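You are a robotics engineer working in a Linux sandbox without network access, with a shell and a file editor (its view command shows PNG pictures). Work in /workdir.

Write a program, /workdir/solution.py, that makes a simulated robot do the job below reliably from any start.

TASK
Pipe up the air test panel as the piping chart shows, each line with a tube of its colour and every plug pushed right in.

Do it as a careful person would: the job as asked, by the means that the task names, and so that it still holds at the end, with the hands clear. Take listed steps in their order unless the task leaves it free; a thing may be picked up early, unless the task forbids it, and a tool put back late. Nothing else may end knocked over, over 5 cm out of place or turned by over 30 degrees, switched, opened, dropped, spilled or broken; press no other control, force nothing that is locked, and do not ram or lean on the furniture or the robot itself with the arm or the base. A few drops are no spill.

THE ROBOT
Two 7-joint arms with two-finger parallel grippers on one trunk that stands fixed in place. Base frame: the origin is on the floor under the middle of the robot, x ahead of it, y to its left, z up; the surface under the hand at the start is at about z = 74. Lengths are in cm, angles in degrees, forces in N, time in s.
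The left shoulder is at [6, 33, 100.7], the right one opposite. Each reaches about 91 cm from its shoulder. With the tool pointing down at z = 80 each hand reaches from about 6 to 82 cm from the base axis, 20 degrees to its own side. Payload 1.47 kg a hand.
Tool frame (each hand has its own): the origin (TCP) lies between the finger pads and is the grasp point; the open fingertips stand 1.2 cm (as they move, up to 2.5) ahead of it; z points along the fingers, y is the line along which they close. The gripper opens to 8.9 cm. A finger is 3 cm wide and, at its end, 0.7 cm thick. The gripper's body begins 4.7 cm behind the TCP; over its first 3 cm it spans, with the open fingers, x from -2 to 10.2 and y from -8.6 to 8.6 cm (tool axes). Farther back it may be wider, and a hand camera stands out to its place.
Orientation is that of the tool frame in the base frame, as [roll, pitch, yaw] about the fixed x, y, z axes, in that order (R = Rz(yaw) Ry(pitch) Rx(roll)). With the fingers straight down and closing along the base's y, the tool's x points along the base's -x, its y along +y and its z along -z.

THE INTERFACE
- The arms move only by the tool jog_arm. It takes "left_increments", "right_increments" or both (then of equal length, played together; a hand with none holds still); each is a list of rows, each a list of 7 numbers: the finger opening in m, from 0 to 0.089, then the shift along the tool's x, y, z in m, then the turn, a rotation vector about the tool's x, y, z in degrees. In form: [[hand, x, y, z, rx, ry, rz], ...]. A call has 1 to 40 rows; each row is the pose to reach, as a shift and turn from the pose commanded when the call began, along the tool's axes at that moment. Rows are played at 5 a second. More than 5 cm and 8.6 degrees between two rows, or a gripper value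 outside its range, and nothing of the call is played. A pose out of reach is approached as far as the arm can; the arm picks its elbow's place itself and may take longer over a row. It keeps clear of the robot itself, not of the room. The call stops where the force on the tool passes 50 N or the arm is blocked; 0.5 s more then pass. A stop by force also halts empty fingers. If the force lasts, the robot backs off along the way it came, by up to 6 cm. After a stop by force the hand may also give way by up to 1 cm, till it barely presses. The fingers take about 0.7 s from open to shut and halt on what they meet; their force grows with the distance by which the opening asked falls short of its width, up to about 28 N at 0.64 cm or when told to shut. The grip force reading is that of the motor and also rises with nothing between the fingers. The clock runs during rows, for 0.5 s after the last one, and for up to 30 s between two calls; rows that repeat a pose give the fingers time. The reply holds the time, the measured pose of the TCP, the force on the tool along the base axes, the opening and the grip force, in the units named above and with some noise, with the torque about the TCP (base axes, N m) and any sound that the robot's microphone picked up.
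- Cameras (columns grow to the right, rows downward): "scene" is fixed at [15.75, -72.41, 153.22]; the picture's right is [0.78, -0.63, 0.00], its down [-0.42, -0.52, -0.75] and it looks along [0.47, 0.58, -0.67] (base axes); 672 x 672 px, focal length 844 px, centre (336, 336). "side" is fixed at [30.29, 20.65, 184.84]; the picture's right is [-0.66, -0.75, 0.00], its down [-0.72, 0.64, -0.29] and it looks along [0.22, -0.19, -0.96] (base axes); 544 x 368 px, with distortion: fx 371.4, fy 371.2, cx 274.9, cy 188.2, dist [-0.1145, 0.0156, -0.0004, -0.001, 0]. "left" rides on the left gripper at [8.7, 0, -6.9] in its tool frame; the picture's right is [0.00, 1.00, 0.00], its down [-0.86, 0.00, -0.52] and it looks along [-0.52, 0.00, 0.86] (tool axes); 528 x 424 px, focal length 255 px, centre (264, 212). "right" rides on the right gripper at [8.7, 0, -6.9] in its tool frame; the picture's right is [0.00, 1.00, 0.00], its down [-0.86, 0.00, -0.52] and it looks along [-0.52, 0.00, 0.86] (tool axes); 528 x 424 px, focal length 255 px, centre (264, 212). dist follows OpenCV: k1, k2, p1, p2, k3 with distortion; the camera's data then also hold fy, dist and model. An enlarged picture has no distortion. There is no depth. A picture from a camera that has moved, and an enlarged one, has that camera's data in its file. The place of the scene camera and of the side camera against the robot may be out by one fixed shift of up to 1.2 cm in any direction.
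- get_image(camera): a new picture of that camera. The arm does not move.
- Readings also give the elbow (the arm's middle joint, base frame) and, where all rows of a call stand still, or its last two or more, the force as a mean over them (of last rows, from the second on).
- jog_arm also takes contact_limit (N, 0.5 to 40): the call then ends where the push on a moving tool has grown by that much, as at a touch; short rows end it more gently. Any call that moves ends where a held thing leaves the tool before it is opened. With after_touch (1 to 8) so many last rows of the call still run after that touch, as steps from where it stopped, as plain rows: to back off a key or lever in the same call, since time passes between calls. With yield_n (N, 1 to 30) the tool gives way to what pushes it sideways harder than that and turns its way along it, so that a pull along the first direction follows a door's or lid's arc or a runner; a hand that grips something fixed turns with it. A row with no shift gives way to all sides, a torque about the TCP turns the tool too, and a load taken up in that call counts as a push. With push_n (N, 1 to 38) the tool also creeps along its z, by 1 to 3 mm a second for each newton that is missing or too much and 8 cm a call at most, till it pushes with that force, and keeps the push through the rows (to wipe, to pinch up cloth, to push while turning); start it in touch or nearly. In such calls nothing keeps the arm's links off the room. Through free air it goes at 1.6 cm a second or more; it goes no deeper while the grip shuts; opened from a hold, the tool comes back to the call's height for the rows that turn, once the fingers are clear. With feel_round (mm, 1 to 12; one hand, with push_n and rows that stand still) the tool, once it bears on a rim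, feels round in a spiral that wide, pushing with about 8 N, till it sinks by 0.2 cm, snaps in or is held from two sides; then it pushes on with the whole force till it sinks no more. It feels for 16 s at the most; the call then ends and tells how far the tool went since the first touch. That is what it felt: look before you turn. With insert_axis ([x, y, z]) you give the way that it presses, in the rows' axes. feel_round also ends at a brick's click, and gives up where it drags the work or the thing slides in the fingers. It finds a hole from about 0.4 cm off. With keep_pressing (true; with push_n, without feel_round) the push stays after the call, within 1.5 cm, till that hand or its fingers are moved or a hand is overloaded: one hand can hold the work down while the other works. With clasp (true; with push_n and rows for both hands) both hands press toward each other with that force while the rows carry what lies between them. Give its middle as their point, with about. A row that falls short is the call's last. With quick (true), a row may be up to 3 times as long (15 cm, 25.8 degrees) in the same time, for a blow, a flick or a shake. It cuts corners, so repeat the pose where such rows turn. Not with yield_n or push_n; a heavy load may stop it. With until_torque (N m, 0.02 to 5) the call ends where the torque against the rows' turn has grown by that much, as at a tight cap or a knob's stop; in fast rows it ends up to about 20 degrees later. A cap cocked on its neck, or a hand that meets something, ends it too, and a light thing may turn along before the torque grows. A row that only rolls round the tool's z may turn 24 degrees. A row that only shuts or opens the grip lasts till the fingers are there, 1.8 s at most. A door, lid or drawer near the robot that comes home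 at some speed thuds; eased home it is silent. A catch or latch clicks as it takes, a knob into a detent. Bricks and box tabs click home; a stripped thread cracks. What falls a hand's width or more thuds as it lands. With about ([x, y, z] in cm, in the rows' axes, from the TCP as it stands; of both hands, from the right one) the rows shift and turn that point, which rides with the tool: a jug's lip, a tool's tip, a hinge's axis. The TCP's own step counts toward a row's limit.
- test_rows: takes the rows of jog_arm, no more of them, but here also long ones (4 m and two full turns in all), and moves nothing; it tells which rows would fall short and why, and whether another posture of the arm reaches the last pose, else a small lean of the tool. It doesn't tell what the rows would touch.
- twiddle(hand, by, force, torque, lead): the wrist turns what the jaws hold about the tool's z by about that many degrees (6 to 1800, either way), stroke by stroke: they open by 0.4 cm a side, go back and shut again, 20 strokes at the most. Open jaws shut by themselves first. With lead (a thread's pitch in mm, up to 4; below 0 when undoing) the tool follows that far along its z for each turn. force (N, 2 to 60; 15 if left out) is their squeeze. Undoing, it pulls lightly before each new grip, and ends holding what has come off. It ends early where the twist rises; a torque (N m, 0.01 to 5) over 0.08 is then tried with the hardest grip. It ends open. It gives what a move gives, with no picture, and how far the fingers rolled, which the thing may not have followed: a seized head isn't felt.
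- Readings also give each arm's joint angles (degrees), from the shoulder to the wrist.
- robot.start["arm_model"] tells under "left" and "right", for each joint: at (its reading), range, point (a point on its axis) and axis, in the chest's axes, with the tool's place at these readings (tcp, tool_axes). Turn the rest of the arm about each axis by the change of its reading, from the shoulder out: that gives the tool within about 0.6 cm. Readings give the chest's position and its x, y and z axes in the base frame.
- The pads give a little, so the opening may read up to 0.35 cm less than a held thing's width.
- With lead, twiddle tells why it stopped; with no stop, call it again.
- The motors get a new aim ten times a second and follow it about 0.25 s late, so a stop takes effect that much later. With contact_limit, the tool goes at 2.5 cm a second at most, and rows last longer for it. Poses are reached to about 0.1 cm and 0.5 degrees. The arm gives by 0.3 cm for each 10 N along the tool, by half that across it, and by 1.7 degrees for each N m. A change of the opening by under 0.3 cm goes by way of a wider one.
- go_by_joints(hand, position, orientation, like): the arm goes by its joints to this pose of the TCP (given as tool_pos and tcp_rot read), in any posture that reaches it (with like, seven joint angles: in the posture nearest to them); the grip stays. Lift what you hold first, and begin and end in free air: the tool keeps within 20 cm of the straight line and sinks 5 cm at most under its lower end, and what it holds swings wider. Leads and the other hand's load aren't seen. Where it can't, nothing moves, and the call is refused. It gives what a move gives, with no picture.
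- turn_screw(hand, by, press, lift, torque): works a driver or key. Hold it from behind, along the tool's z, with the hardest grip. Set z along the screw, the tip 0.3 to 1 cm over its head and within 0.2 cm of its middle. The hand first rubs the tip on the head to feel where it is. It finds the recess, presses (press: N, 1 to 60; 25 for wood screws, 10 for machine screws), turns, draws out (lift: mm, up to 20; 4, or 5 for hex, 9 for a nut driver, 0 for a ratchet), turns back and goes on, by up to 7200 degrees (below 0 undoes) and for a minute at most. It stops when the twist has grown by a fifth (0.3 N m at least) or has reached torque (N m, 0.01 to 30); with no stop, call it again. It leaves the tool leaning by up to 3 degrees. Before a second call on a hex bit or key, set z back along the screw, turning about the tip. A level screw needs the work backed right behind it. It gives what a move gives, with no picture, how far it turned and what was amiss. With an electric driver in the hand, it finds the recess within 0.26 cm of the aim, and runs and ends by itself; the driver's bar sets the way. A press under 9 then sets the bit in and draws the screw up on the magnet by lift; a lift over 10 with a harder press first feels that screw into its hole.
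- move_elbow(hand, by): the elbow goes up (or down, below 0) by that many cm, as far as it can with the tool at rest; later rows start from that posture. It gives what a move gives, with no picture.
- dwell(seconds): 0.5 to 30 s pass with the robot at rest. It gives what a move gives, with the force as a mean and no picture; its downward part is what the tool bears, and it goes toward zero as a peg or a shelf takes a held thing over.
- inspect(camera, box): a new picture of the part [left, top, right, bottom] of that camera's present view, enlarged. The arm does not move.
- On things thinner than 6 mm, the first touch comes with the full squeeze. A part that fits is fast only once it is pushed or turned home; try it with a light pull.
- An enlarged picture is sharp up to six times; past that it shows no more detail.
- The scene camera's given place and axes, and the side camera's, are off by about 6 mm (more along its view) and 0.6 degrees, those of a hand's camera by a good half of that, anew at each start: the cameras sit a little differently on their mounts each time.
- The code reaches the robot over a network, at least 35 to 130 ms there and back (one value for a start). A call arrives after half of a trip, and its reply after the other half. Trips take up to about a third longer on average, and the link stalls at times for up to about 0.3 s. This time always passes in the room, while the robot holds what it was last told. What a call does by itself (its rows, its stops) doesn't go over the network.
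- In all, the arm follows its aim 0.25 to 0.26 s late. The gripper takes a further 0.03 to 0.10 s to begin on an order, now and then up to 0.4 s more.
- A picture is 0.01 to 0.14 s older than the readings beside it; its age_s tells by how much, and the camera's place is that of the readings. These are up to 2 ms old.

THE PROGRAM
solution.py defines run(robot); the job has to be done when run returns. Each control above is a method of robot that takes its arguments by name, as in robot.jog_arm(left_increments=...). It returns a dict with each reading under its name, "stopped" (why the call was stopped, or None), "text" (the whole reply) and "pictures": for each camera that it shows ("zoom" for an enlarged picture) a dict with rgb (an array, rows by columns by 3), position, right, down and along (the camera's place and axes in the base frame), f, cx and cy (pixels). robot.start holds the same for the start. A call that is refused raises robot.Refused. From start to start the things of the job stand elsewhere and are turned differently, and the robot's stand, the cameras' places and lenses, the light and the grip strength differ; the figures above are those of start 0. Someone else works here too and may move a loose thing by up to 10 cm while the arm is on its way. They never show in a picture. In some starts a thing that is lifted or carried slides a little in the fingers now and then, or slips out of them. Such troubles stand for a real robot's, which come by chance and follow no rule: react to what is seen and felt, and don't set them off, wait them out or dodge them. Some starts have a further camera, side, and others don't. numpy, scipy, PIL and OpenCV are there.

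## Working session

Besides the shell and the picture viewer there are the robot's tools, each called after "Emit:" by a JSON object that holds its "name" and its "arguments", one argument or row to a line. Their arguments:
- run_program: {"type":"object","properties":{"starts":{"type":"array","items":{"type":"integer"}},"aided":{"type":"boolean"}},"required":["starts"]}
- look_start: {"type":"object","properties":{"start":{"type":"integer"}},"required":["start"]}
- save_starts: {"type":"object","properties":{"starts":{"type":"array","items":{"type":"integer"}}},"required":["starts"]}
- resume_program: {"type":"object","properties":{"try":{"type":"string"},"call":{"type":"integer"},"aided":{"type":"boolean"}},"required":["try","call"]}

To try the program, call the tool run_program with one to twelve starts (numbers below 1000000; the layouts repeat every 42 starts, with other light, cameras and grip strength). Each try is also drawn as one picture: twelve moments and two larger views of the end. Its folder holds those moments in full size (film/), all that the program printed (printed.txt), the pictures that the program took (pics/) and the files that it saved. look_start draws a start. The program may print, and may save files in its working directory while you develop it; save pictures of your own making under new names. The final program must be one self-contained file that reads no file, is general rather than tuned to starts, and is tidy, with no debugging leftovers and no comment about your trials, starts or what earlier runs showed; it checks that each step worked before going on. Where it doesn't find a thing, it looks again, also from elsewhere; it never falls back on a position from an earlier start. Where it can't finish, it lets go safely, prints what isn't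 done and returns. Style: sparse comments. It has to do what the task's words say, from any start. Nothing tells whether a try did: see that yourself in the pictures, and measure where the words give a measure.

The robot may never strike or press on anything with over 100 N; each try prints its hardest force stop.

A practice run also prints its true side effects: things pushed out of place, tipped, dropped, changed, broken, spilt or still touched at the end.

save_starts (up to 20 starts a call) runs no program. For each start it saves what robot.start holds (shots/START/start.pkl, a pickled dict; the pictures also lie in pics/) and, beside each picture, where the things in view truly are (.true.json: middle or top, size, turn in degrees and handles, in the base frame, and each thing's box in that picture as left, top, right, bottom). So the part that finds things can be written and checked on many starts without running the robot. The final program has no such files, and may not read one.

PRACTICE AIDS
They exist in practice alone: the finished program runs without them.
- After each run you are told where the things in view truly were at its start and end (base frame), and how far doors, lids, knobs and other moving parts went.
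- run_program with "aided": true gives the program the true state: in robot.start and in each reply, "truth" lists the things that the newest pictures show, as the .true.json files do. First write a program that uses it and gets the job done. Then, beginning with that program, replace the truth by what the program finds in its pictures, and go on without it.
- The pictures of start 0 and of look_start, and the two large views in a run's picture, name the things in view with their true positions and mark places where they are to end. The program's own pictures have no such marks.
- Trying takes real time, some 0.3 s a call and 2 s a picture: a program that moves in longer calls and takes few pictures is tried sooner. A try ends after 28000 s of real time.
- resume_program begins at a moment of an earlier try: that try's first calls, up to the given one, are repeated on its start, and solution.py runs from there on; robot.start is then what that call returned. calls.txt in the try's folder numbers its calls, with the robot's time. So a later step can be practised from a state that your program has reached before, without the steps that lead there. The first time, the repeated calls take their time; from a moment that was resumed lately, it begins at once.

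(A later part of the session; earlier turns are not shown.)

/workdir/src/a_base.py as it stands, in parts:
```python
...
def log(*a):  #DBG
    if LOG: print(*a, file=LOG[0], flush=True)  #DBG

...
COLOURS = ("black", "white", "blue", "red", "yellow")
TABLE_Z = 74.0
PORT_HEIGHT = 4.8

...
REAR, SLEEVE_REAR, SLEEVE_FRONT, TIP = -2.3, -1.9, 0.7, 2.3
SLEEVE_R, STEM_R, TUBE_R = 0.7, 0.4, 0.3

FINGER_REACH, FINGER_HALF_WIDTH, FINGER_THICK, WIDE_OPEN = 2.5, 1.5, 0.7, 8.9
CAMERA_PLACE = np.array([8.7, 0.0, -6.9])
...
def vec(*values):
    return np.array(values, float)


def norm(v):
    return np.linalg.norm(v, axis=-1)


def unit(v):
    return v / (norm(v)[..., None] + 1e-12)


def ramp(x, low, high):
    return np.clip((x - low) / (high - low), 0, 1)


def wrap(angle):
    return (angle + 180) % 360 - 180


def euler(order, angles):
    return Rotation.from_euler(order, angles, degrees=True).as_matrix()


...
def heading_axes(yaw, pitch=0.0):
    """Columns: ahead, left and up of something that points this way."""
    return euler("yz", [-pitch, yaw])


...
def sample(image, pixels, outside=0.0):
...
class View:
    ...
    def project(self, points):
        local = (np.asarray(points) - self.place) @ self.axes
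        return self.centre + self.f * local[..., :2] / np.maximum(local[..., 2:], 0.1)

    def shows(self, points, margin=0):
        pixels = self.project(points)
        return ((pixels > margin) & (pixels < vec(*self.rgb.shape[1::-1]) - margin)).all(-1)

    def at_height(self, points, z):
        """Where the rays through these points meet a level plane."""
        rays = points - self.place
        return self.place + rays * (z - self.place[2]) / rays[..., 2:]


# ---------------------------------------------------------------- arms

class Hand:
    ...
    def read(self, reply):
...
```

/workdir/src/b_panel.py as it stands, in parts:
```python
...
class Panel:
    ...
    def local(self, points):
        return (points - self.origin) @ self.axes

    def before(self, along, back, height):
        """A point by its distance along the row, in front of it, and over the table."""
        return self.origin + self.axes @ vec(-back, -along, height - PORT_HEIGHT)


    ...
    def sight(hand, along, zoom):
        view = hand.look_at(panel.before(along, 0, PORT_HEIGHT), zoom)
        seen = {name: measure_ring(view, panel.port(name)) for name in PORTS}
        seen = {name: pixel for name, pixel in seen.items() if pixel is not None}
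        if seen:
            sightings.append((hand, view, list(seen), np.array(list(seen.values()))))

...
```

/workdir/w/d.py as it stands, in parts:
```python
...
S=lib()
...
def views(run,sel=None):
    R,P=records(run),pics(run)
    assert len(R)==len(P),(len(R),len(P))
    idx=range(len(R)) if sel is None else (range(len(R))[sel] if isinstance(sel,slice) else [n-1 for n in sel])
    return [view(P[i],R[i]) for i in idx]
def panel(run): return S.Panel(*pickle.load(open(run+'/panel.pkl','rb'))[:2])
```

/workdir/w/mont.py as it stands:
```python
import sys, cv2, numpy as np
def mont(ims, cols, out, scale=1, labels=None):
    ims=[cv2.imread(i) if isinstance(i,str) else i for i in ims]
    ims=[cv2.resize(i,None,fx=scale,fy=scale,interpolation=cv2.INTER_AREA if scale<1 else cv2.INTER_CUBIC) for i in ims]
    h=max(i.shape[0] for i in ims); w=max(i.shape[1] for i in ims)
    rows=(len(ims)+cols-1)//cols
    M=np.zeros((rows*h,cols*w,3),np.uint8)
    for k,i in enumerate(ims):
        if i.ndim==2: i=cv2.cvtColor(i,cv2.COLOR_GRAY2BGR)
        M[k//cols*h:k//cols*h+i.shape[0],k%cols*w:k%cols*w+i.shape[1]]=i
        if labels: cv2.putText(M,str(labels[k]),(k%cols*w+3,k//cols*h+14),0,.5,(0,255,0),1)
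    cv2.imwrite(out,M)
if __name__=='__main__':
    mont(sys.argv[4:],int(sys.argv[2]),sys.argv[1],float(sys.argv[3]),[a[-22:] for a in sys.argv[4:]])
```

```bash
cd /workdir && cat > src/c_sight.py <<'EOF'
# ---------------------------------------------------------------- tubes and plugs

def colour_maps(view, panel):
    """How much each pixel looks like each tube colour, judged against the bare table round it."""
    size = view.rgb.shape[1::-1]
    rgb = cv2.GaussianBlur(view.rgb.astype(np.float32), (0, 0), 0.7) + 6
    small = np.log(cv2.resize(rgb, None, fx=0.25, fy=0.25, interpolation=cv2.INTER_AREA))
    spots = view.on_level(4 * mesh(range(small.shape[0]), range(small.shape[1]))[..., ::-1] + 2, panel.table)
    on_table = panel.on_table(spots)
    if not on_table.any():
        return np.zeros(rgb.shape[:2] + (len(COLOURS),), np.float32)
    shades = small[on_table]
    usual = np.median(shades[shades.mean(1) > np.percentile(shades.mean(1), 70) - 0.6], 0)
    reach = 0.6 * view.f / (view.place[2] - panel.table)
    table = usual
    for darker, lighter in ((0.5, 0.3), (0.25, 0.2), (0.15, 0.12)):
        off = small - table
        bare = (on_table & (np.ptp(off, axis=-1) < 0.09) & (off.mean(-1) > -darker)
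                & (off.mean(-1) < lighter)).astype(np.float32)
        table = ((cv2.GaussianBlur(small * bare[..., None], (0, 0), reach) + 0.003 * usual)
                 / (cv2.GaussianBlur(bare, (0, 0), reach)[..., None] + 0.003))
    r, g, b = np.moveaxis(np.log(rgb) - cv2.resize(table, size), -1, 0)
    blue = ramp(np.exp(b) - np.exp(r), 0.3, 0.6) * ramp(b - r, 0.35, 0.6)
    red = ramp(np.exp(r) - np.exp(g), 0.25, 0.55) * ramp(r - 2 * g + b, -0.1, 0.2)
    yellow = ramp(np.exp(g) - np.exp(b), 0.2, 0.5) * ramp(r - g, -0.1, 0.0)
    plain = 1 - np.maximum(blue, np.maximum(red, yellow))
    white = ramp(b + (b - r), 0.2, 0.5) * ramp(r, -0.2, 0.0) * plain
    black = ramp(np.maximum(r, b) - 0.7 * np.clip(b - r, -0.1, 0.25), -0.45, -0.85) * plain
    black *= cv2.resize(on_table.astype(np.float32), size)
    glint = 2 * int(0.25 * view.f / (view.place[2] - panel.table)) + 1
    black = np.maximum(black, cv2.morphologyEx(black, cv2.MORPH_CLOSE, disc(glint)) * ramp(g, 0.15, -0.1))
    return np.stack([black, white, blue, red, yellow], -1).astype(np.float32)


class Plug:
    def __init__(self, colour, middle, yaw, pitch=0.0, port=None):
        self.colour, self.middle, self.yaw, self.pitch = colour, middle, wrap(yaw), pitch
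        self.axes = heading_axes(yaw, pitch)
        self.port = port
        self.likeness = 1.0
        self.mate, self.tube, self.winding = None, None, 0.0

    def point(self, ahead, left=0.0):
        return self.middle + self.axes @ vec(ahead, left, 0)

    def __repr__(self):  #DBG
        return f'<{self.colour} {self.port or self.middle} y{self.yaw:.1f} p{self.pitch:.1f} L{self.likeness:.2f}>'  #DBG


def plug_surface(view, middles, yaws, pitches, spots):
    """For each pose, the points seen at these (ahead, across) spots on and beside a plug."""
    yaws, pitches = np.radians(yaws), np.radians(pitches)
    axis = np.stack([np.cos(yaws) * np.cos(pitches), np.sin(yaws) * np.cos(pitches), np.sin(pitches)], -1)
    across = unit(np.cross(axis, middles - view.place))
    ahead, aside = spots.reshape(-1, 2).T
    radius = np.interp(ahead, [REAR - 0.4, REAR - 0.1, SLEEVE_FRONT + 0.4, SLEEVE_FRONT + 0.7],
                       [TUBE_R, SLEEVE_R, SLEEVE_R, STEM_R])
    local = np.stack([ahead, aside, np.sqrt(np.maximum(radius ** 2 - aside ** 2, 0))], -1)
    points = middles[:, None] + local @ np.stack([axis, across, np.cross(axis, across)], 1)
    return points.reshape((len(middles),) + spots.shape[:-1] + (3,))


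def plug_likeness(view, colour, middles, yaws, pitches):
    """About 1 where a plug lies in plain view, and 0.5 or less where there is none."""
    own = view.maps[colour]

    def seen(image, ahead, across):
        return sample(image, view.project(plug_surface(view, middles, yaws, pitches, mesh(ahead, across))))

    def share(image, ahead, across):
        return seen(image, ahead, across).mean((1, 2))

    along = np.linspace(SLEEVE_REAR + 0.2, SLEEVE_FRONT - 0.2, 6)
    allowed = np.maximum(own, 0.6 * view.covers[colour])
    tube = seen(allowed, [-2.8, -3.3, -3.9, -4.5], [-0.2, 0, 0.2]).max(2).mean(1)
    metal = share(view.metal, [1.2, 1.6, 2.0], [-0.15, 0, 0.15])
    return (share(allowed, along, [-0.5, -0.3, 0, 0.3, 0.5])
            - 0.4 * share(own, along, [-0.95, 0.95])
            - 0.2 * share(own, [1.1, 1.5], [-0.6, 0.6])
            - 0.15 * share(own, [-2.1], [-0.45, 0, 0.45])
            - 0.15 * share(own, [-2.6, -3.0], [-0.6, 0.6])
            - 0.15 * share(own, [2.7, 3.1], [-0.15, 0.15])
            - (0.1 if colour == "white" else 0.4) * share(own, [1.2, 1.6, 2.0], [-0.2, 0, 0.2])
            - 0.3 * (1 - tube) - 0.25 * (1 - metal))


def fit_plug(views, plug):
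    """Fits the sleeve's outline; with two views its height and pitch are found too."""
    spots = mesh(np.arange(-2.25, 1.1, 0.1), np.arange(-1.05, 1.1, 0.1)).reshape(-1, 2)
    inside = np.min([spots[:, 0] - SLEEVE_REAR, SLEEVE_FRONT - spots[:, 0], SLEEVE_R - abs(spots[:, 1])], 0)
    weights = inside * np.exp(-(inside / 0.22) ** 2)
    weights /= np.where(weights > 0, weights[weights > 0].sum(), -weights[weights < 0].sum())
    steps = vec(0.15, 0.15, 0.3, 4, 4)
    moves = mesh(*[(0, -1, 1) if len(views) > 1 or k in (0, 1, 3) else (0,) for k in range(5)]).reshape(-1, 5)
    ray = plug.middle - views[0].place
    pose = np.r_[plug.middle, plug.yaw, plug.pitch]
    images = [np.maximum(view.maps[plug.colour], 0.4 * view.covers[plug.colour]) for view in views]
    for _ in range(25):
        tried = pose + moves * steps
        tried[:, :2] += np.outer(moves[:, 2] * steps[2], ray[:2] / ray[2])
        fits = sum(sample(image, view.project(plug_surface(view, tried[:, :3], *tried[:, 3:].T, spots)))
                   for view, image in zip(views, images)) @ weights
        pose = tried[fits.argmax()]
        if fits.argmax() == 0:
            steps = steps / 2.5
            if steps[0] < 0.02:
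                break
    fitted = Plug(plug.colour, pose[:3], *pose[3:])
    fitted.likeness = max(plug_likeness(view, plug.colour, pose[None, :3], pose[3:4], pose[4:])[0]
                          for view in views)
    return fitted


class Sight:
    """What some views show of the table in front of the panel."""

    def __init__(self, views, panel):
        self.views, self.panel = views, panel
        for view in views:
            maps = colour_maps(view, panel)
            view.maps = {colour: maps[..., k].copy() for k, colour in enumerate(COLOURS)}
            view.covers = {colour: np.max([view.maps[other] for other in COLOURS[2:] if other != colour], 0)
                           for colour in COLOURS}
            view.maps["any"] = maps.max(-1)

    def best_view(self, points):
        """For each point, the number of the view that shows it from most nearly above, or -1."""
        away = np.array([np.where(view.shows(points, 2), norm((points - view.place)[..., :2]), np.inf)
                         for view in self.views])
        return np.where(np.isfinite(away.min(0)), away.argmin(0), -1)

    def share(self, colour, points, unseen=0.0):
        best, out = self.best_view(points), np.full(points.shape[:-1], unseen, np.float32)
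        for k, view in enumerate(self.views):
            if (best == k).any():
                out[best == k] = sample(view.maps[colour], view.project(points[best == k]))
        return out
EOF
```

```text
(no output)
```

```bash
cd /workdir && python3 - <<'EOF'
s=open('src/a_base.py').read()
s=s.replace('''def euler(order''','''def mesh(*ranges):
    return np.stack(np.meshgrid(*ranges, indexing="ij"), -1).astype(float)


def disc(size):
    return cv2.getStructuringElement(cv2.MORPH_ELLIPSE, (size, size))


def euler(order''')
a=s.index('    def at_height'); b=s.index('# ---------------------------------------------------------------- arms')
s=s[:a]+'''    def on_level(self, pixels, z):
        """Where the rays through these pixels meet a level plane."""
        rays = (pixels - self.centre) / self.f @ self.axes[:, :2].T + self.axes[:, 2]
        return self.place + rays * (z - self.place[2]) / np.minimum(rays[..., 2:], -0.01)


'''+s[b:]
open('src/a_base.py','w').write(s)
s=open('src/b_panel.py').read()
s=s.replace('''        return self.origin + self.axes @ vec(-back, -along, height - PORT_HEIGHT)
''','''        return self.origin + np.stack(np.broadcast_arrays(-back, -along, height - PORT_HEIGHT), -1) @ self.axes.T

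    def on_table(self, points):
        along, back, _ = self.local(points)
        return (along > -19) & (along < 100) & (back > -0.4) & (back < TABLE_DEPTH)
''').replace('''        return (points - self.origin) @ self.axes
''','''        x, y, z = np.moveaxis((points - self.origin) @ self.axes, -1, 0)
        return -y, -x, z + PORT_HEIGHT
''')
open('src/b_panel.py','w').write(s)
s=open('src/a_base.py').read()
s=s.replace("TABLE_Z = 74.0\n","TABLE_Z, TABLE_DEPTH = 74.0, 33.0\n")
open('src/a_base.py','w').write(s)
EOF
cat > /tmp/m.py <<'EOF'
from d import *
PAL=np.array([[255,0,255],[255,255,255],[255,100,0],[0,0,255],[0,255,255]],np.float32)
ims=[]
for s,k in ((5,3),(7,1),(21,1),(41,3),(17,3),(38,4)):
    r=f'runs/011_start{s}'; p=panel(r); v=views(r,slice(-9,-3))[k]
    m=S.colour_maps(v,p)
    ims+=[v.rgb[:,:,::-1],np.clip(m@PAL,0,255).astype(np.uint8)]
mont(ims,4,'/tmp/a.png',.75)
EOF
./py /tmp/m.py
```

```text
(no output)
```

View /tmp/a.png

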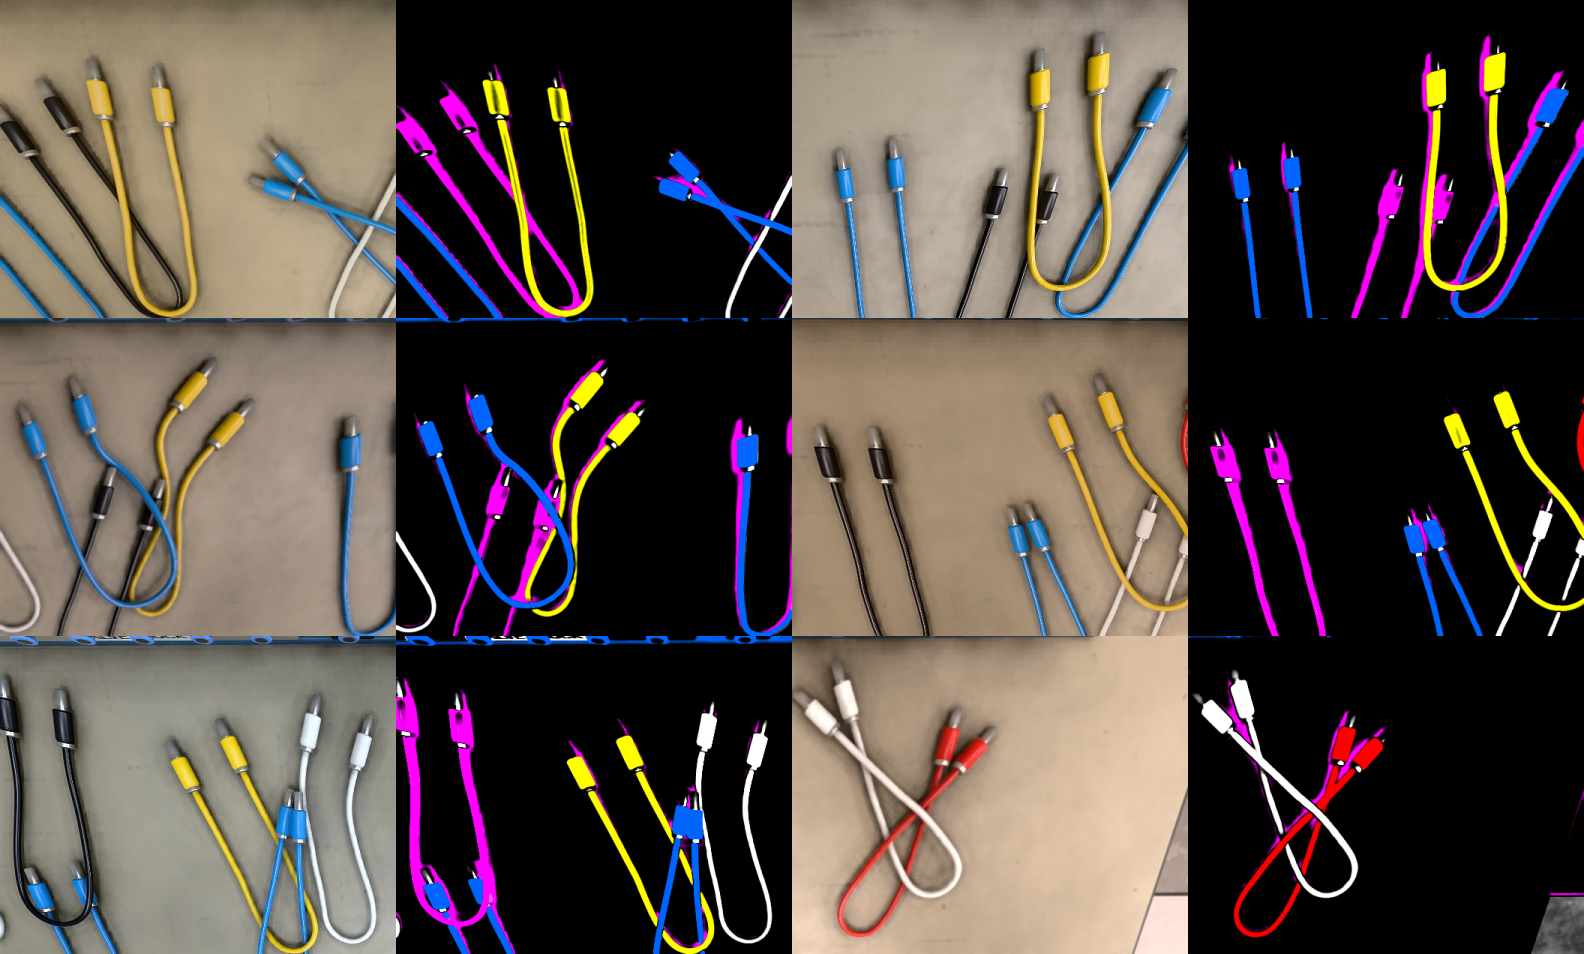

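```bash
cd /workdir && cat > /tmp/c.py <<'EOF'
from d import *
for s in (2,5,6,7,14,17,21,34,38,41):
    r=f'runs/011_start{s}'; p=panel(r); v=views(r,slice(-9,-3))[1]
    rgb=cv2.GaussianBlur(v.rgb.astype(np.float32),(0,0),.7)
    bg=cv2.resize(cv2.medianBlur(cv2.resize(v.rgb,None,fx=.25,fy=.25,interpolation=cv2.INTER_AREA),31),v.rgb.shape[1::-1]).astype(np.float32)
    L=(rgb+6)/(bg+6)
    t=[t for t in v.truth if t['name']=='black plug'][0]
    h=(t['yaw']+180)%180-90; A=S.heading_axes(h); c=np.array(t['centre'])
    a,l=np.meshgrid(np.arange(-1.5,.4,.1),np.arange(1.4,-1.5,-.2),indexing='ij')
    x=S.sample(L,v.project(c+np.stack([a,l,0*a],-1)@A.T)).mean(0)
    print(s,'g  ',(x[:,1]*100).astype(int)); print(s,'b-g',((x[:,2]-x[:,1])*100).round().astype(int))
EOF
./py /tmp/c.py
```

```text
2 g   [ 86  73  41  24  13  13  16  39  71  48  41  86  91  98 101]
2 b-g [-1 -2 -6 -8 -5 -1  1  6 12  8  2  1  0  1  0]
5 g   [ 80  71  54  38  15  17  22  62  63  45  28  90  94 100 102]
5 b-g [-2 -2 -3 -4 -4 -1  1  9  9  5 -1  2  0  0  0]
6 g   [ 73  59  39  19   8  10  21  66  68  44  57  92  96 101 105]
6 b-g [ 0 -1 -2 -3  0  3  6 11 11  8  3  1  0  0  0]
7 g   [ 81  62  33  20   9   9  11  14  52  60  56  50  95  98 102]
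7 b-g [ 0 -1 -3 -5 -3 -1  2  4 10 12 11  4  5  5  5]
14 g   [ 45  46  59  71  59  44  28  67  54  35  72  96  98 104 107]
14 b-g [ 7 20 35 44 39 28 16 10  7  5  1 -2 -3 -3 -3]
17 g   [ 86  75  46  22  13   9  12  23  67  61  39  81  94 100 105]
17 b-g [-1 -2 -5 -7 -3  1  5  8 13 13  8  2  0  0  1]
21 g   [ 92  76  46  27  10  10  13  39  75  50  45  93  99 103 107]
21 b-g [-5 -4 -5 -4  0  3  4  5  6  6  2 -3 -5 -5 -5]
34 g   [86 81 74 67 31 14 36 62 52 23 27 63 71 76 77]
34 b-g [0 0 1 1 3 6 8 9 9 8 4 1 0 0 1]
38 g   [ 85  77  61  37  13  11  14  32  73  53  30  86  97 104 107]
38 b-g [ 0 -1 -2 -4 -4  0  3  7 12 10  5  2  0  0  0]
41 g   [ 87  79  64  40  24   9  11  15  47  70  51  41  90  95 101]
41 b-g [ 0  0 -2 -5 -4 -1  1  2  7 11  7  2  1  0  0]
```

```bash
cd /workdir && python3 - <<'EOF'
s=open('src/c_sight.py').read()
a=s.index('    r, g, b = np.moveaxis'); b=s.index('class Plug')
s=s[:a]+'''    r, g, b = np.moveaxis(rgb / np.exp(cv2.resize(table, size)), -1, 0)
    blue = ramp(b - r, 0.3, 0.6) * ramp(b / r, 1.4, 1.8)
    redder = r * b / g ** 2
    red = ramp(r - g, 0.25, 0.55) * ramp(redder, 1.05, 1.35)
    yellow = ramp((r + g) / 2 - b, 0.2, 0.5) * ramp(g - b, 0.08, 0.2) * ramp(redder, 1.35, 1.05)
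    plain = 1 - np.maximum(blue, np.maximum(red, yellow))
    white = ramp(b * b / r, 1.25, 1.65) * ramp(r, 0.8, 1.0) * plain
    # Unlike a shadow, black plastic has none of the table's tint.
    untinted = ramp(g - 6 * np.clip(b - g, -1, 0.15 * g), 0.65, 0.3) * ramp(b - r, 0.3, 0.2)
    black = ramp(g, 0.95, 0.45) * untinted
    glint = 2 * int(0.3 * view.f / (view.place[2] - panel.table)) + 1
    black = np.minimum(cv2.morphologyEx(black, cv2.MORPH_CLOSE, disc(glint)), untinted)
    black *= plain * cv2.resize(on_table.astype(np.float32), size)
    return np.stack([black, white, blue, red, yellow], -1).astype(np.float32)


'''+s[b:]
open('src/c_sight.py','w').write(s)
EOF
./py /tmp/m.py
```

```text
(no output)
```

View /tmp/a.png

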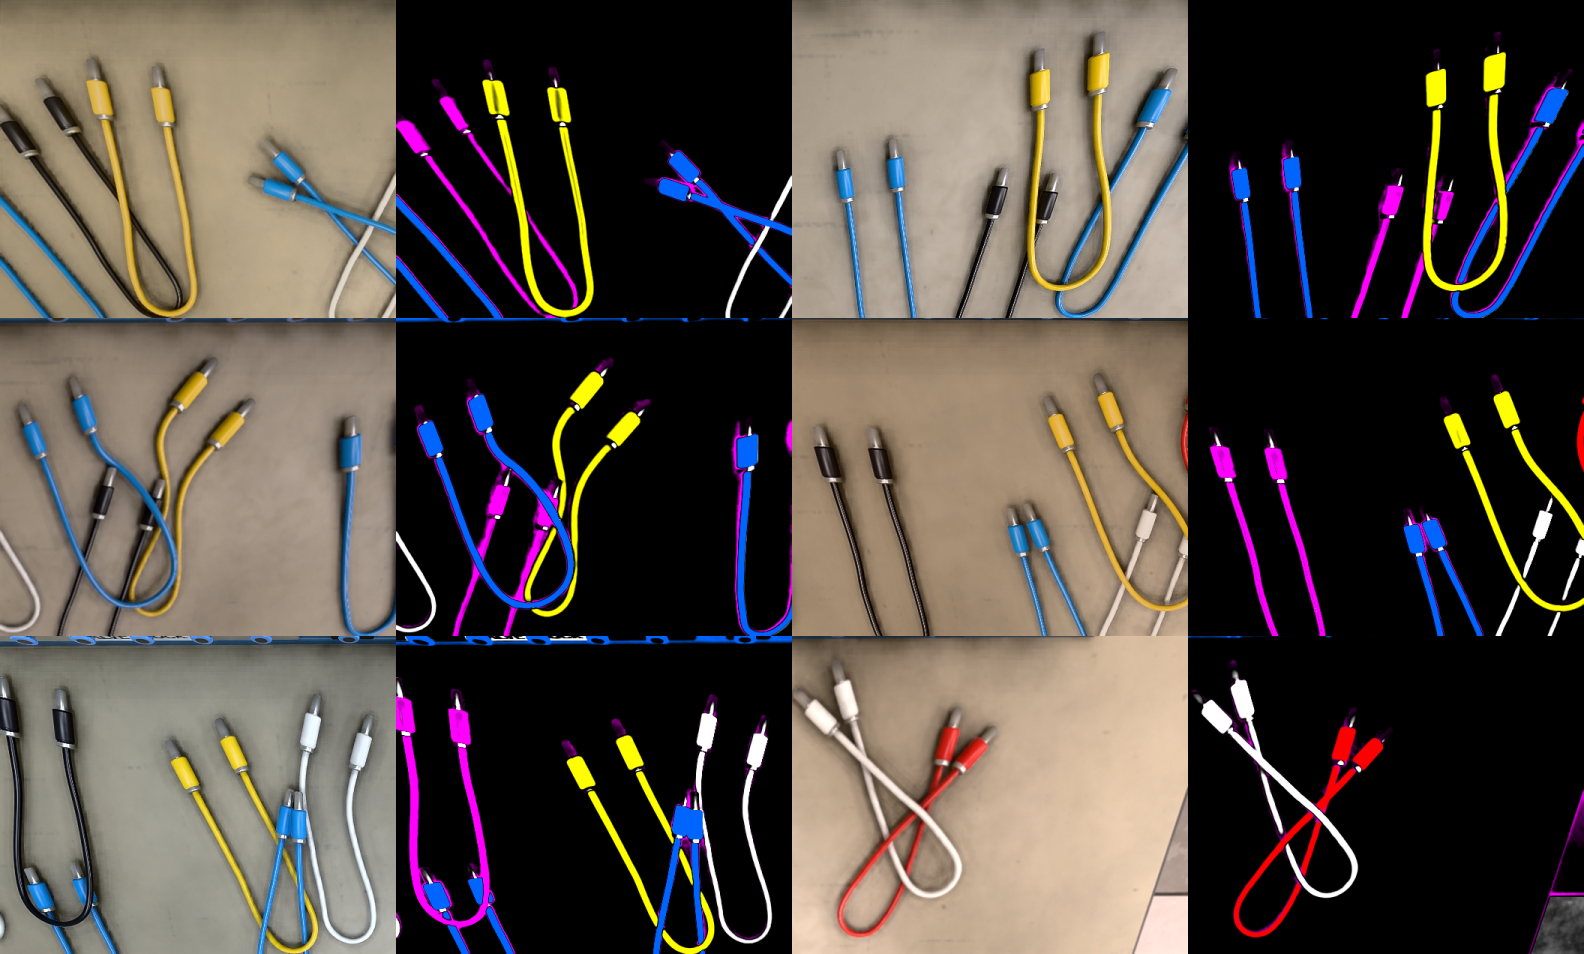

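```bash
cd /workdir && python3 - <<'EOF'
s=open('src/c_sight.py').read()
s=s.replace("ramp((r + g) / 2 - b, 0.2, 0.5) * ramp(g - b, 0.08, 0.2)","ramp((r + g) / 2 - b, 0.18, 0.42) * ramp(g - b, 0.06, 0.15)")
s=s.replace('''    black *= plain * cv2.resize(on_table.astype(np.float32), size)
''','''    black *= plain * cv2.resize(on_table.astype(np.float32), size)
    black = cv2.morphologyEx(black, cv2.MORPH_OPEN, disc(0.16 * scale))
''')
s=s.replace('''    glint = 2 * int(0.3 * view.f / (view.place[2] - panel.table)) + 1
''','').replace("disc(glint)","disc(0.3 * scale)")
s=s.replace('''    reach = 0.6 * view.f / (view.place[2] - panel.table)
''','''    scale = view.f / (view.place[2] - panel.table)
''').replace("(0, 0), reach)","(0, 0), 0.6 * scale)")
s=s.replace('''    metal = share(view.metal, [1.2, 1.6, 2.0], [-0.15, 0, 0.15])
''','').replace(" - 0.25 * (1 - metal))",")")
s+='''
    def plugs(self, colour):
        """The loose plugs of this colour, likeliest first."""
        panel = self.panel
        grid = panel.before(*mesh(np.arange(-19, 100, 0.2), np.arange(0, TABLE_DEPTH + 2, 0.2)).T, SLEEVE_R)
        core = cv2.filter2D(self.share(colour, grid), -1, disc(3) / disc(3).sum())
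        spots = []
        while core.max() > 0.5 and len(spots) < 90:
            row, column = np.unravel_index(core.argmax(), core.shape)
            spots.append(grid[row, column])
            cv2.circle(core, (int(column), int(row)), 4, 0, -1)
        tried = mesh([-0.35, 0, 0.35], [-0.35, 0, 0.35], [0], np.arange(0, 360, 12)).reshape(-1, 4)
        yaws = tried[:, 3]
        offsets = tried[:, :3] - direction(yaws) * (SLEEVE_REAR + SLEEVE_FRONT) / 2
        guesses = []
        for spot in spots:
            view = self.views[self.best_view(spot)]
            likeness = plug_likeness(view, colour, spot + offsets, yaws, 0 * yaws)
            k = likeness.argmax()
            guesses.append((likeness[k], view, Plug(colour, spot + offsets[k], yaws[k])))
        found = []
        for likeness, view, guess in sorted(guesses, key=lambda g: -g[0])[:24]:
            if likeness > 0.3 and not any(guess.overlaps(other) and other.likeness > 0.75 for other in found):
                found.append(fit_plug([view], guess))
        kept = []
        for plug in sorted(found, key=lambda p: -p.likeness):
            if (plug.likeness > 0.4 and panel.local(plug.point(TIP))[1] > -1
                    and not any(plug.overlaps(other) for other in kept)):
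                kept.append(plug)
        return kept

    def tube_end(self, plug):
        """Where the tube is seen to leave a plug, laid on the table."""
        view = self.views[self.best_view(plug.middle)]
        return view.on_level(view.project(plug.point(REAR - 0.2)), self.panel.table + TUBE_R)

    def trace(self, plug, others):
        """Follows the plug's tube: its first stretch, and a (cost, points, winding) to each other plug."""
        step, bends = 0.7, vec(0, -5, 5, -12, 12, -20, 20, -30, 30)
        ends = [self.tube_end(other) for other in others]
        paths, yaws, costs = self.tube_end(plug)[None, None], vec(plug.yaw + 180), vec(0)
        routes, stretch = [(np.inf, None, 0)] * len(others), None
        for length in np.arange(step, TUBE_LENGTH * 1.25, step):
            parents = np.repeat(np.arange(len(yaws)), len(bends))
            costs = (costs[:, None] + (bends / 60) ** 2).ravel()
            yaws = (yaws[:, None] + bends).ravel()
            points = paths[parents, -1] + step * direction(yaws)
            hidden = np.maximum(self.share("any", points, 0.8), 0.7 * ~self.panel.on_table(points))
            costs += ramp(self.share(plug.colour, points), 0.8, 0.1) * (1 - 0.7 * hidden)
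            order = np.argsort(costs)
            cells = np.round(np.c_[points[order, :2] / 0.25, yaws[order] / 8]) @ vec(1e6, 1e3, 1)
            keep = order[np.sort(np.unique(cells, return_index=True)[1])][:250]
            paths = np.concatenate([paths[parents[keep]], points[keep, None]], 1)
            yaws, costs = yaws[keep], costs[keep]
            if length < 14:
                stretch = paths[0]
            for k, (other, end) in enumerate(zip(others, ends)):
                total = (costs + (norm(paths[:, -1] - end) / 0.8) ** 2 + (wrap(yaws - other.yaw) / 40) ** 2
                         + ((length - TUBE_LENGTH) / 4) ** 2)
                if total.min() < routes[k][0]:
                    routes[k] = total.min(), paths[total.argmin()], yaws[total.argmin()] - plug.yaw - 180
        return stretch, routes
'''
s=s.replace('''    def __repr__''','''    def overlaps(self, other):
        ahead, aside, _ = (other.point(-0.6) - self.point(-0.6)) @ self.axes
        return abs(ahead) < 1.8 and abs(aside) < 1.0

    def __repr__''')
s=s.replace('''    yaws, pitches = np.radians(yaws), np.radians(pitches)
    axis = np.stack([np.cos(yaws) * np.cos(pitches), np.sin(yaws) * np.cos(pitches), np.sin(pitches)], -1)
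''','''    axis = direction(yaws, pitches)
''')
open('src/c_sight.py','w').write(s)
s=open('src/a_base.py').read()
s=s.replace('''def disc(size):
    return cv2.getStructuringElement(cv2.MORPH_ELLIPSE, (size, size))
''','''def disc(radius):
    return cv2.getStructuringElement(cv2.MORPH_ELLIPSE, (2 * int(radius) + 1,) * 2)


def direction(yaw, pitch=0.0):
    yaw, pitch = np.broadcast_arrays(np.radians(yaw), np.radians(pitch))
    return np.stack([np.cos(yaw) * np.cos(pitch), np.sin(yaw) * np.cos(pitch), np.sin(pitch)], -1)
''').replace("SLEEVE_R, STEM_R, TUBE_R = 0.7, 0.4, 0.3\n","SLEEVE_R, STEM_R, TUBE_R = 0.7, 0.4, 0.3\nTUBE_LENGTH = 38.0\n")
open('src/a_base.py','w').write(s)
EOF
cat >> w/d.py <<'EOF'
BGR=dict(black=(255,0,255),white=(0,200,0),blue=(255,255,0),red=(0,128,255),yellow=(0,0,0))
def topview(sight,cell=.15,along=(-8,88),back=(-2,40)):
    p=sight.panel
    b,a=np.meshgrid(np.arange(*back,cell),np.arange(*along,cell),indexing='ij')
    P=p.before(a,b,.5); best=sight.best_view(P); im=np.zeros(P.shape,np.uint8)
    for k,v in enumerate(sight.views): im[best==k]=S.sample(v.rgb,v.project(P))[best==k]
    def px(q):
        al,bk,_=p.local(np.asarray(q)); return np.stack([(al-along[0])/cell,(bk-back[0])/cell],-1).round().astype(np.int32)
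    return im[:,:,::-1].copy(),px
def true_plugs(truth):
    out=[]
    for t in truth or []:
        if t['name'].endswith('plug'):
            out.append(S.Plug(t['name'].split()[0],np.array(t['centre']),(t['yaw']+180)%180-90,t.get('tilt',90)-90))
    return out
EOF
cat > /tmp/t.py <<'EOF'
from d import *
import time
ims=[];lab=[];E=[]
for s in (2,5,6,7,8,14,17,21,33,34,38,41):
    r=f'runs/011_start{s}'; p=panel(r); V=views(r,slice(-9,-3)); V=[V[i] for i in (0,1,3,4,2,5)]
    t0=time.time(); sg=S.Sight(V,p); t1=time.time()
    T=sum((true_plugs(v.truth) for v in V),[])
    im,px=topview(sg); txt=''
    for c in S.COLOURS:
        P=sg.plugs(c); n=4 if c in('white','blue') else 2
        txt+=f' {c} '+' '.join(f'{q.likeness*100:.0f}' for q in P[:n])+'|'+' '.join(f'{q.likeness*100:.0f}' for q in P[n:n+1])
        for q in P[:n]:
            cv2.arrowedLine(im,px(q.point(-2.3)),px(q.point(2.3)),BGR[c],1,tipLength=.3)
            o=[x for x in P[:n] if x is not q]
            st,ro=sg.trace(q,o)
            if ro:
                b=min(ro,key=lambda x:x[0]); cv2.polylines(im,[px(b[1])],False,BGR[c],1)
                if b[0]>2.5: txt+=f'({b[0]:.1f},{len(b[1])*.7:.0f})'
            m=[t for t in T if t.colour==c and S.norm(t.middle-q.middle)<1.2]
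            if m and abs(m[0].middle[2]-74.7)<.05: E.append([S.COLOURS.index(c),*((q.middle-m[0].middle)@m[0].axes)[:2],q.yaw-m[0].yaw,len(b[1])*.7])
    print(s,f'{t1-t0:.1f} {time.time()-t1:.1f}',txt)
    ims.append(im);lab.append(s)
E=np.array(E)
for k in range(3): print(E[E[:,0]==k,1:].mean(0),E[E[:,0]==k,1:].std(0))
mont(ims,2,'/tmp/a.png',1,lab)
EOF
./py /tmp/t.py
```

```text
2 0.2 3.6  black 90 89|(4.0,38)(4.2,38) white 95 90 90 85|(3.8,39)(4.2,39) blue 100 100 99 99| red 98 95|(4.6,39)(4.7,39) yellow 100 100|
5 0.2 3.5  black 87 78|(3.6,38)(3.5,39) white 91 90 90 86| blue 100 100 100 100| red 96 95|(5.9,39)(5.5,39) yellow 96 92|
6 0.2 3.5  black 89 85|(4.7,39)(4.6,38) white 94 94 92 91|(3.5,40)(3.2,40) blue 100 100 100 100| red 100 100|(3.0,39)(2.7,39) yellow 100 99|
7 0.1 3.4  black 94 90|(95.7,4)(96.4,4) white 94 94 92 89| blue 100 100 100 100| red 99 92| yellow 100 99|
8 0.1 3.7  black 88 82| white 93 91 89 88| blue 100 100 95 95| red 82 78|(5.7,38)(6.2,38) yellow 100 97|46(2.9,39)(2.6,39)
14 0.1 3.4  black 87 56|48(3.3,38)(3.2,38) white 96 95 94 91| blue 100 100 100 100|40 red 98 96| yellow 100 100|
17 0.1 3.3  black 80 79|53 white 95 93 92 91| blue 87 84 81 80|43 red 100 100| yellow 100 100|50
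21 0.1 3.3  black 69 50|(7.6,38)(8.0,37) white 95 95 94 92| blue 100 100 100 100| red 100 100|(3.2,40)(3.2,40) yellow 100 98|(4.6,39)(4.4,39)
33 0.1 3.3  black 83 82| white 93 93 89 76|(9.0,39)(9.0,39) blue 100 100 100 100|(3.6,39)(3.4,39) red 93 86|(7.0,38)(6.9,38) yellow 100 100|
34 0.1 3.5  black 81 72|(5.0,38)(198.4,4) white 94 94 86 83| blue 100 100 100 100|46 red 99 97| yellow 99 99|42
38 0.1 3.6  black 93 93|41 white 93 93 92 90|52 blue 100 100 100 100|51 red 100 100|(2.7,39)(2.9,39) yellow 100 99|(2.9,38)
41 0.1 3.5  black 86 85|(5.3,39)(5.2,39) white 91 90 89 58|50(2.8,40)(3.2,40) blue 100 100 99 99| red 100 100|(4.2,39)(3.9,39) yellow 100 100|49
[-0.04  0.01 -0.25 34.01] [ 0.08  0.1   1.39 12.13]
[ 0.01 -0.06 -0.04 39.35] [0.09 0.08 0.85 0.32]
[ 0.01 -0.05 -0.09 39.39] [0.08 0.08 0.77 0.38]
```

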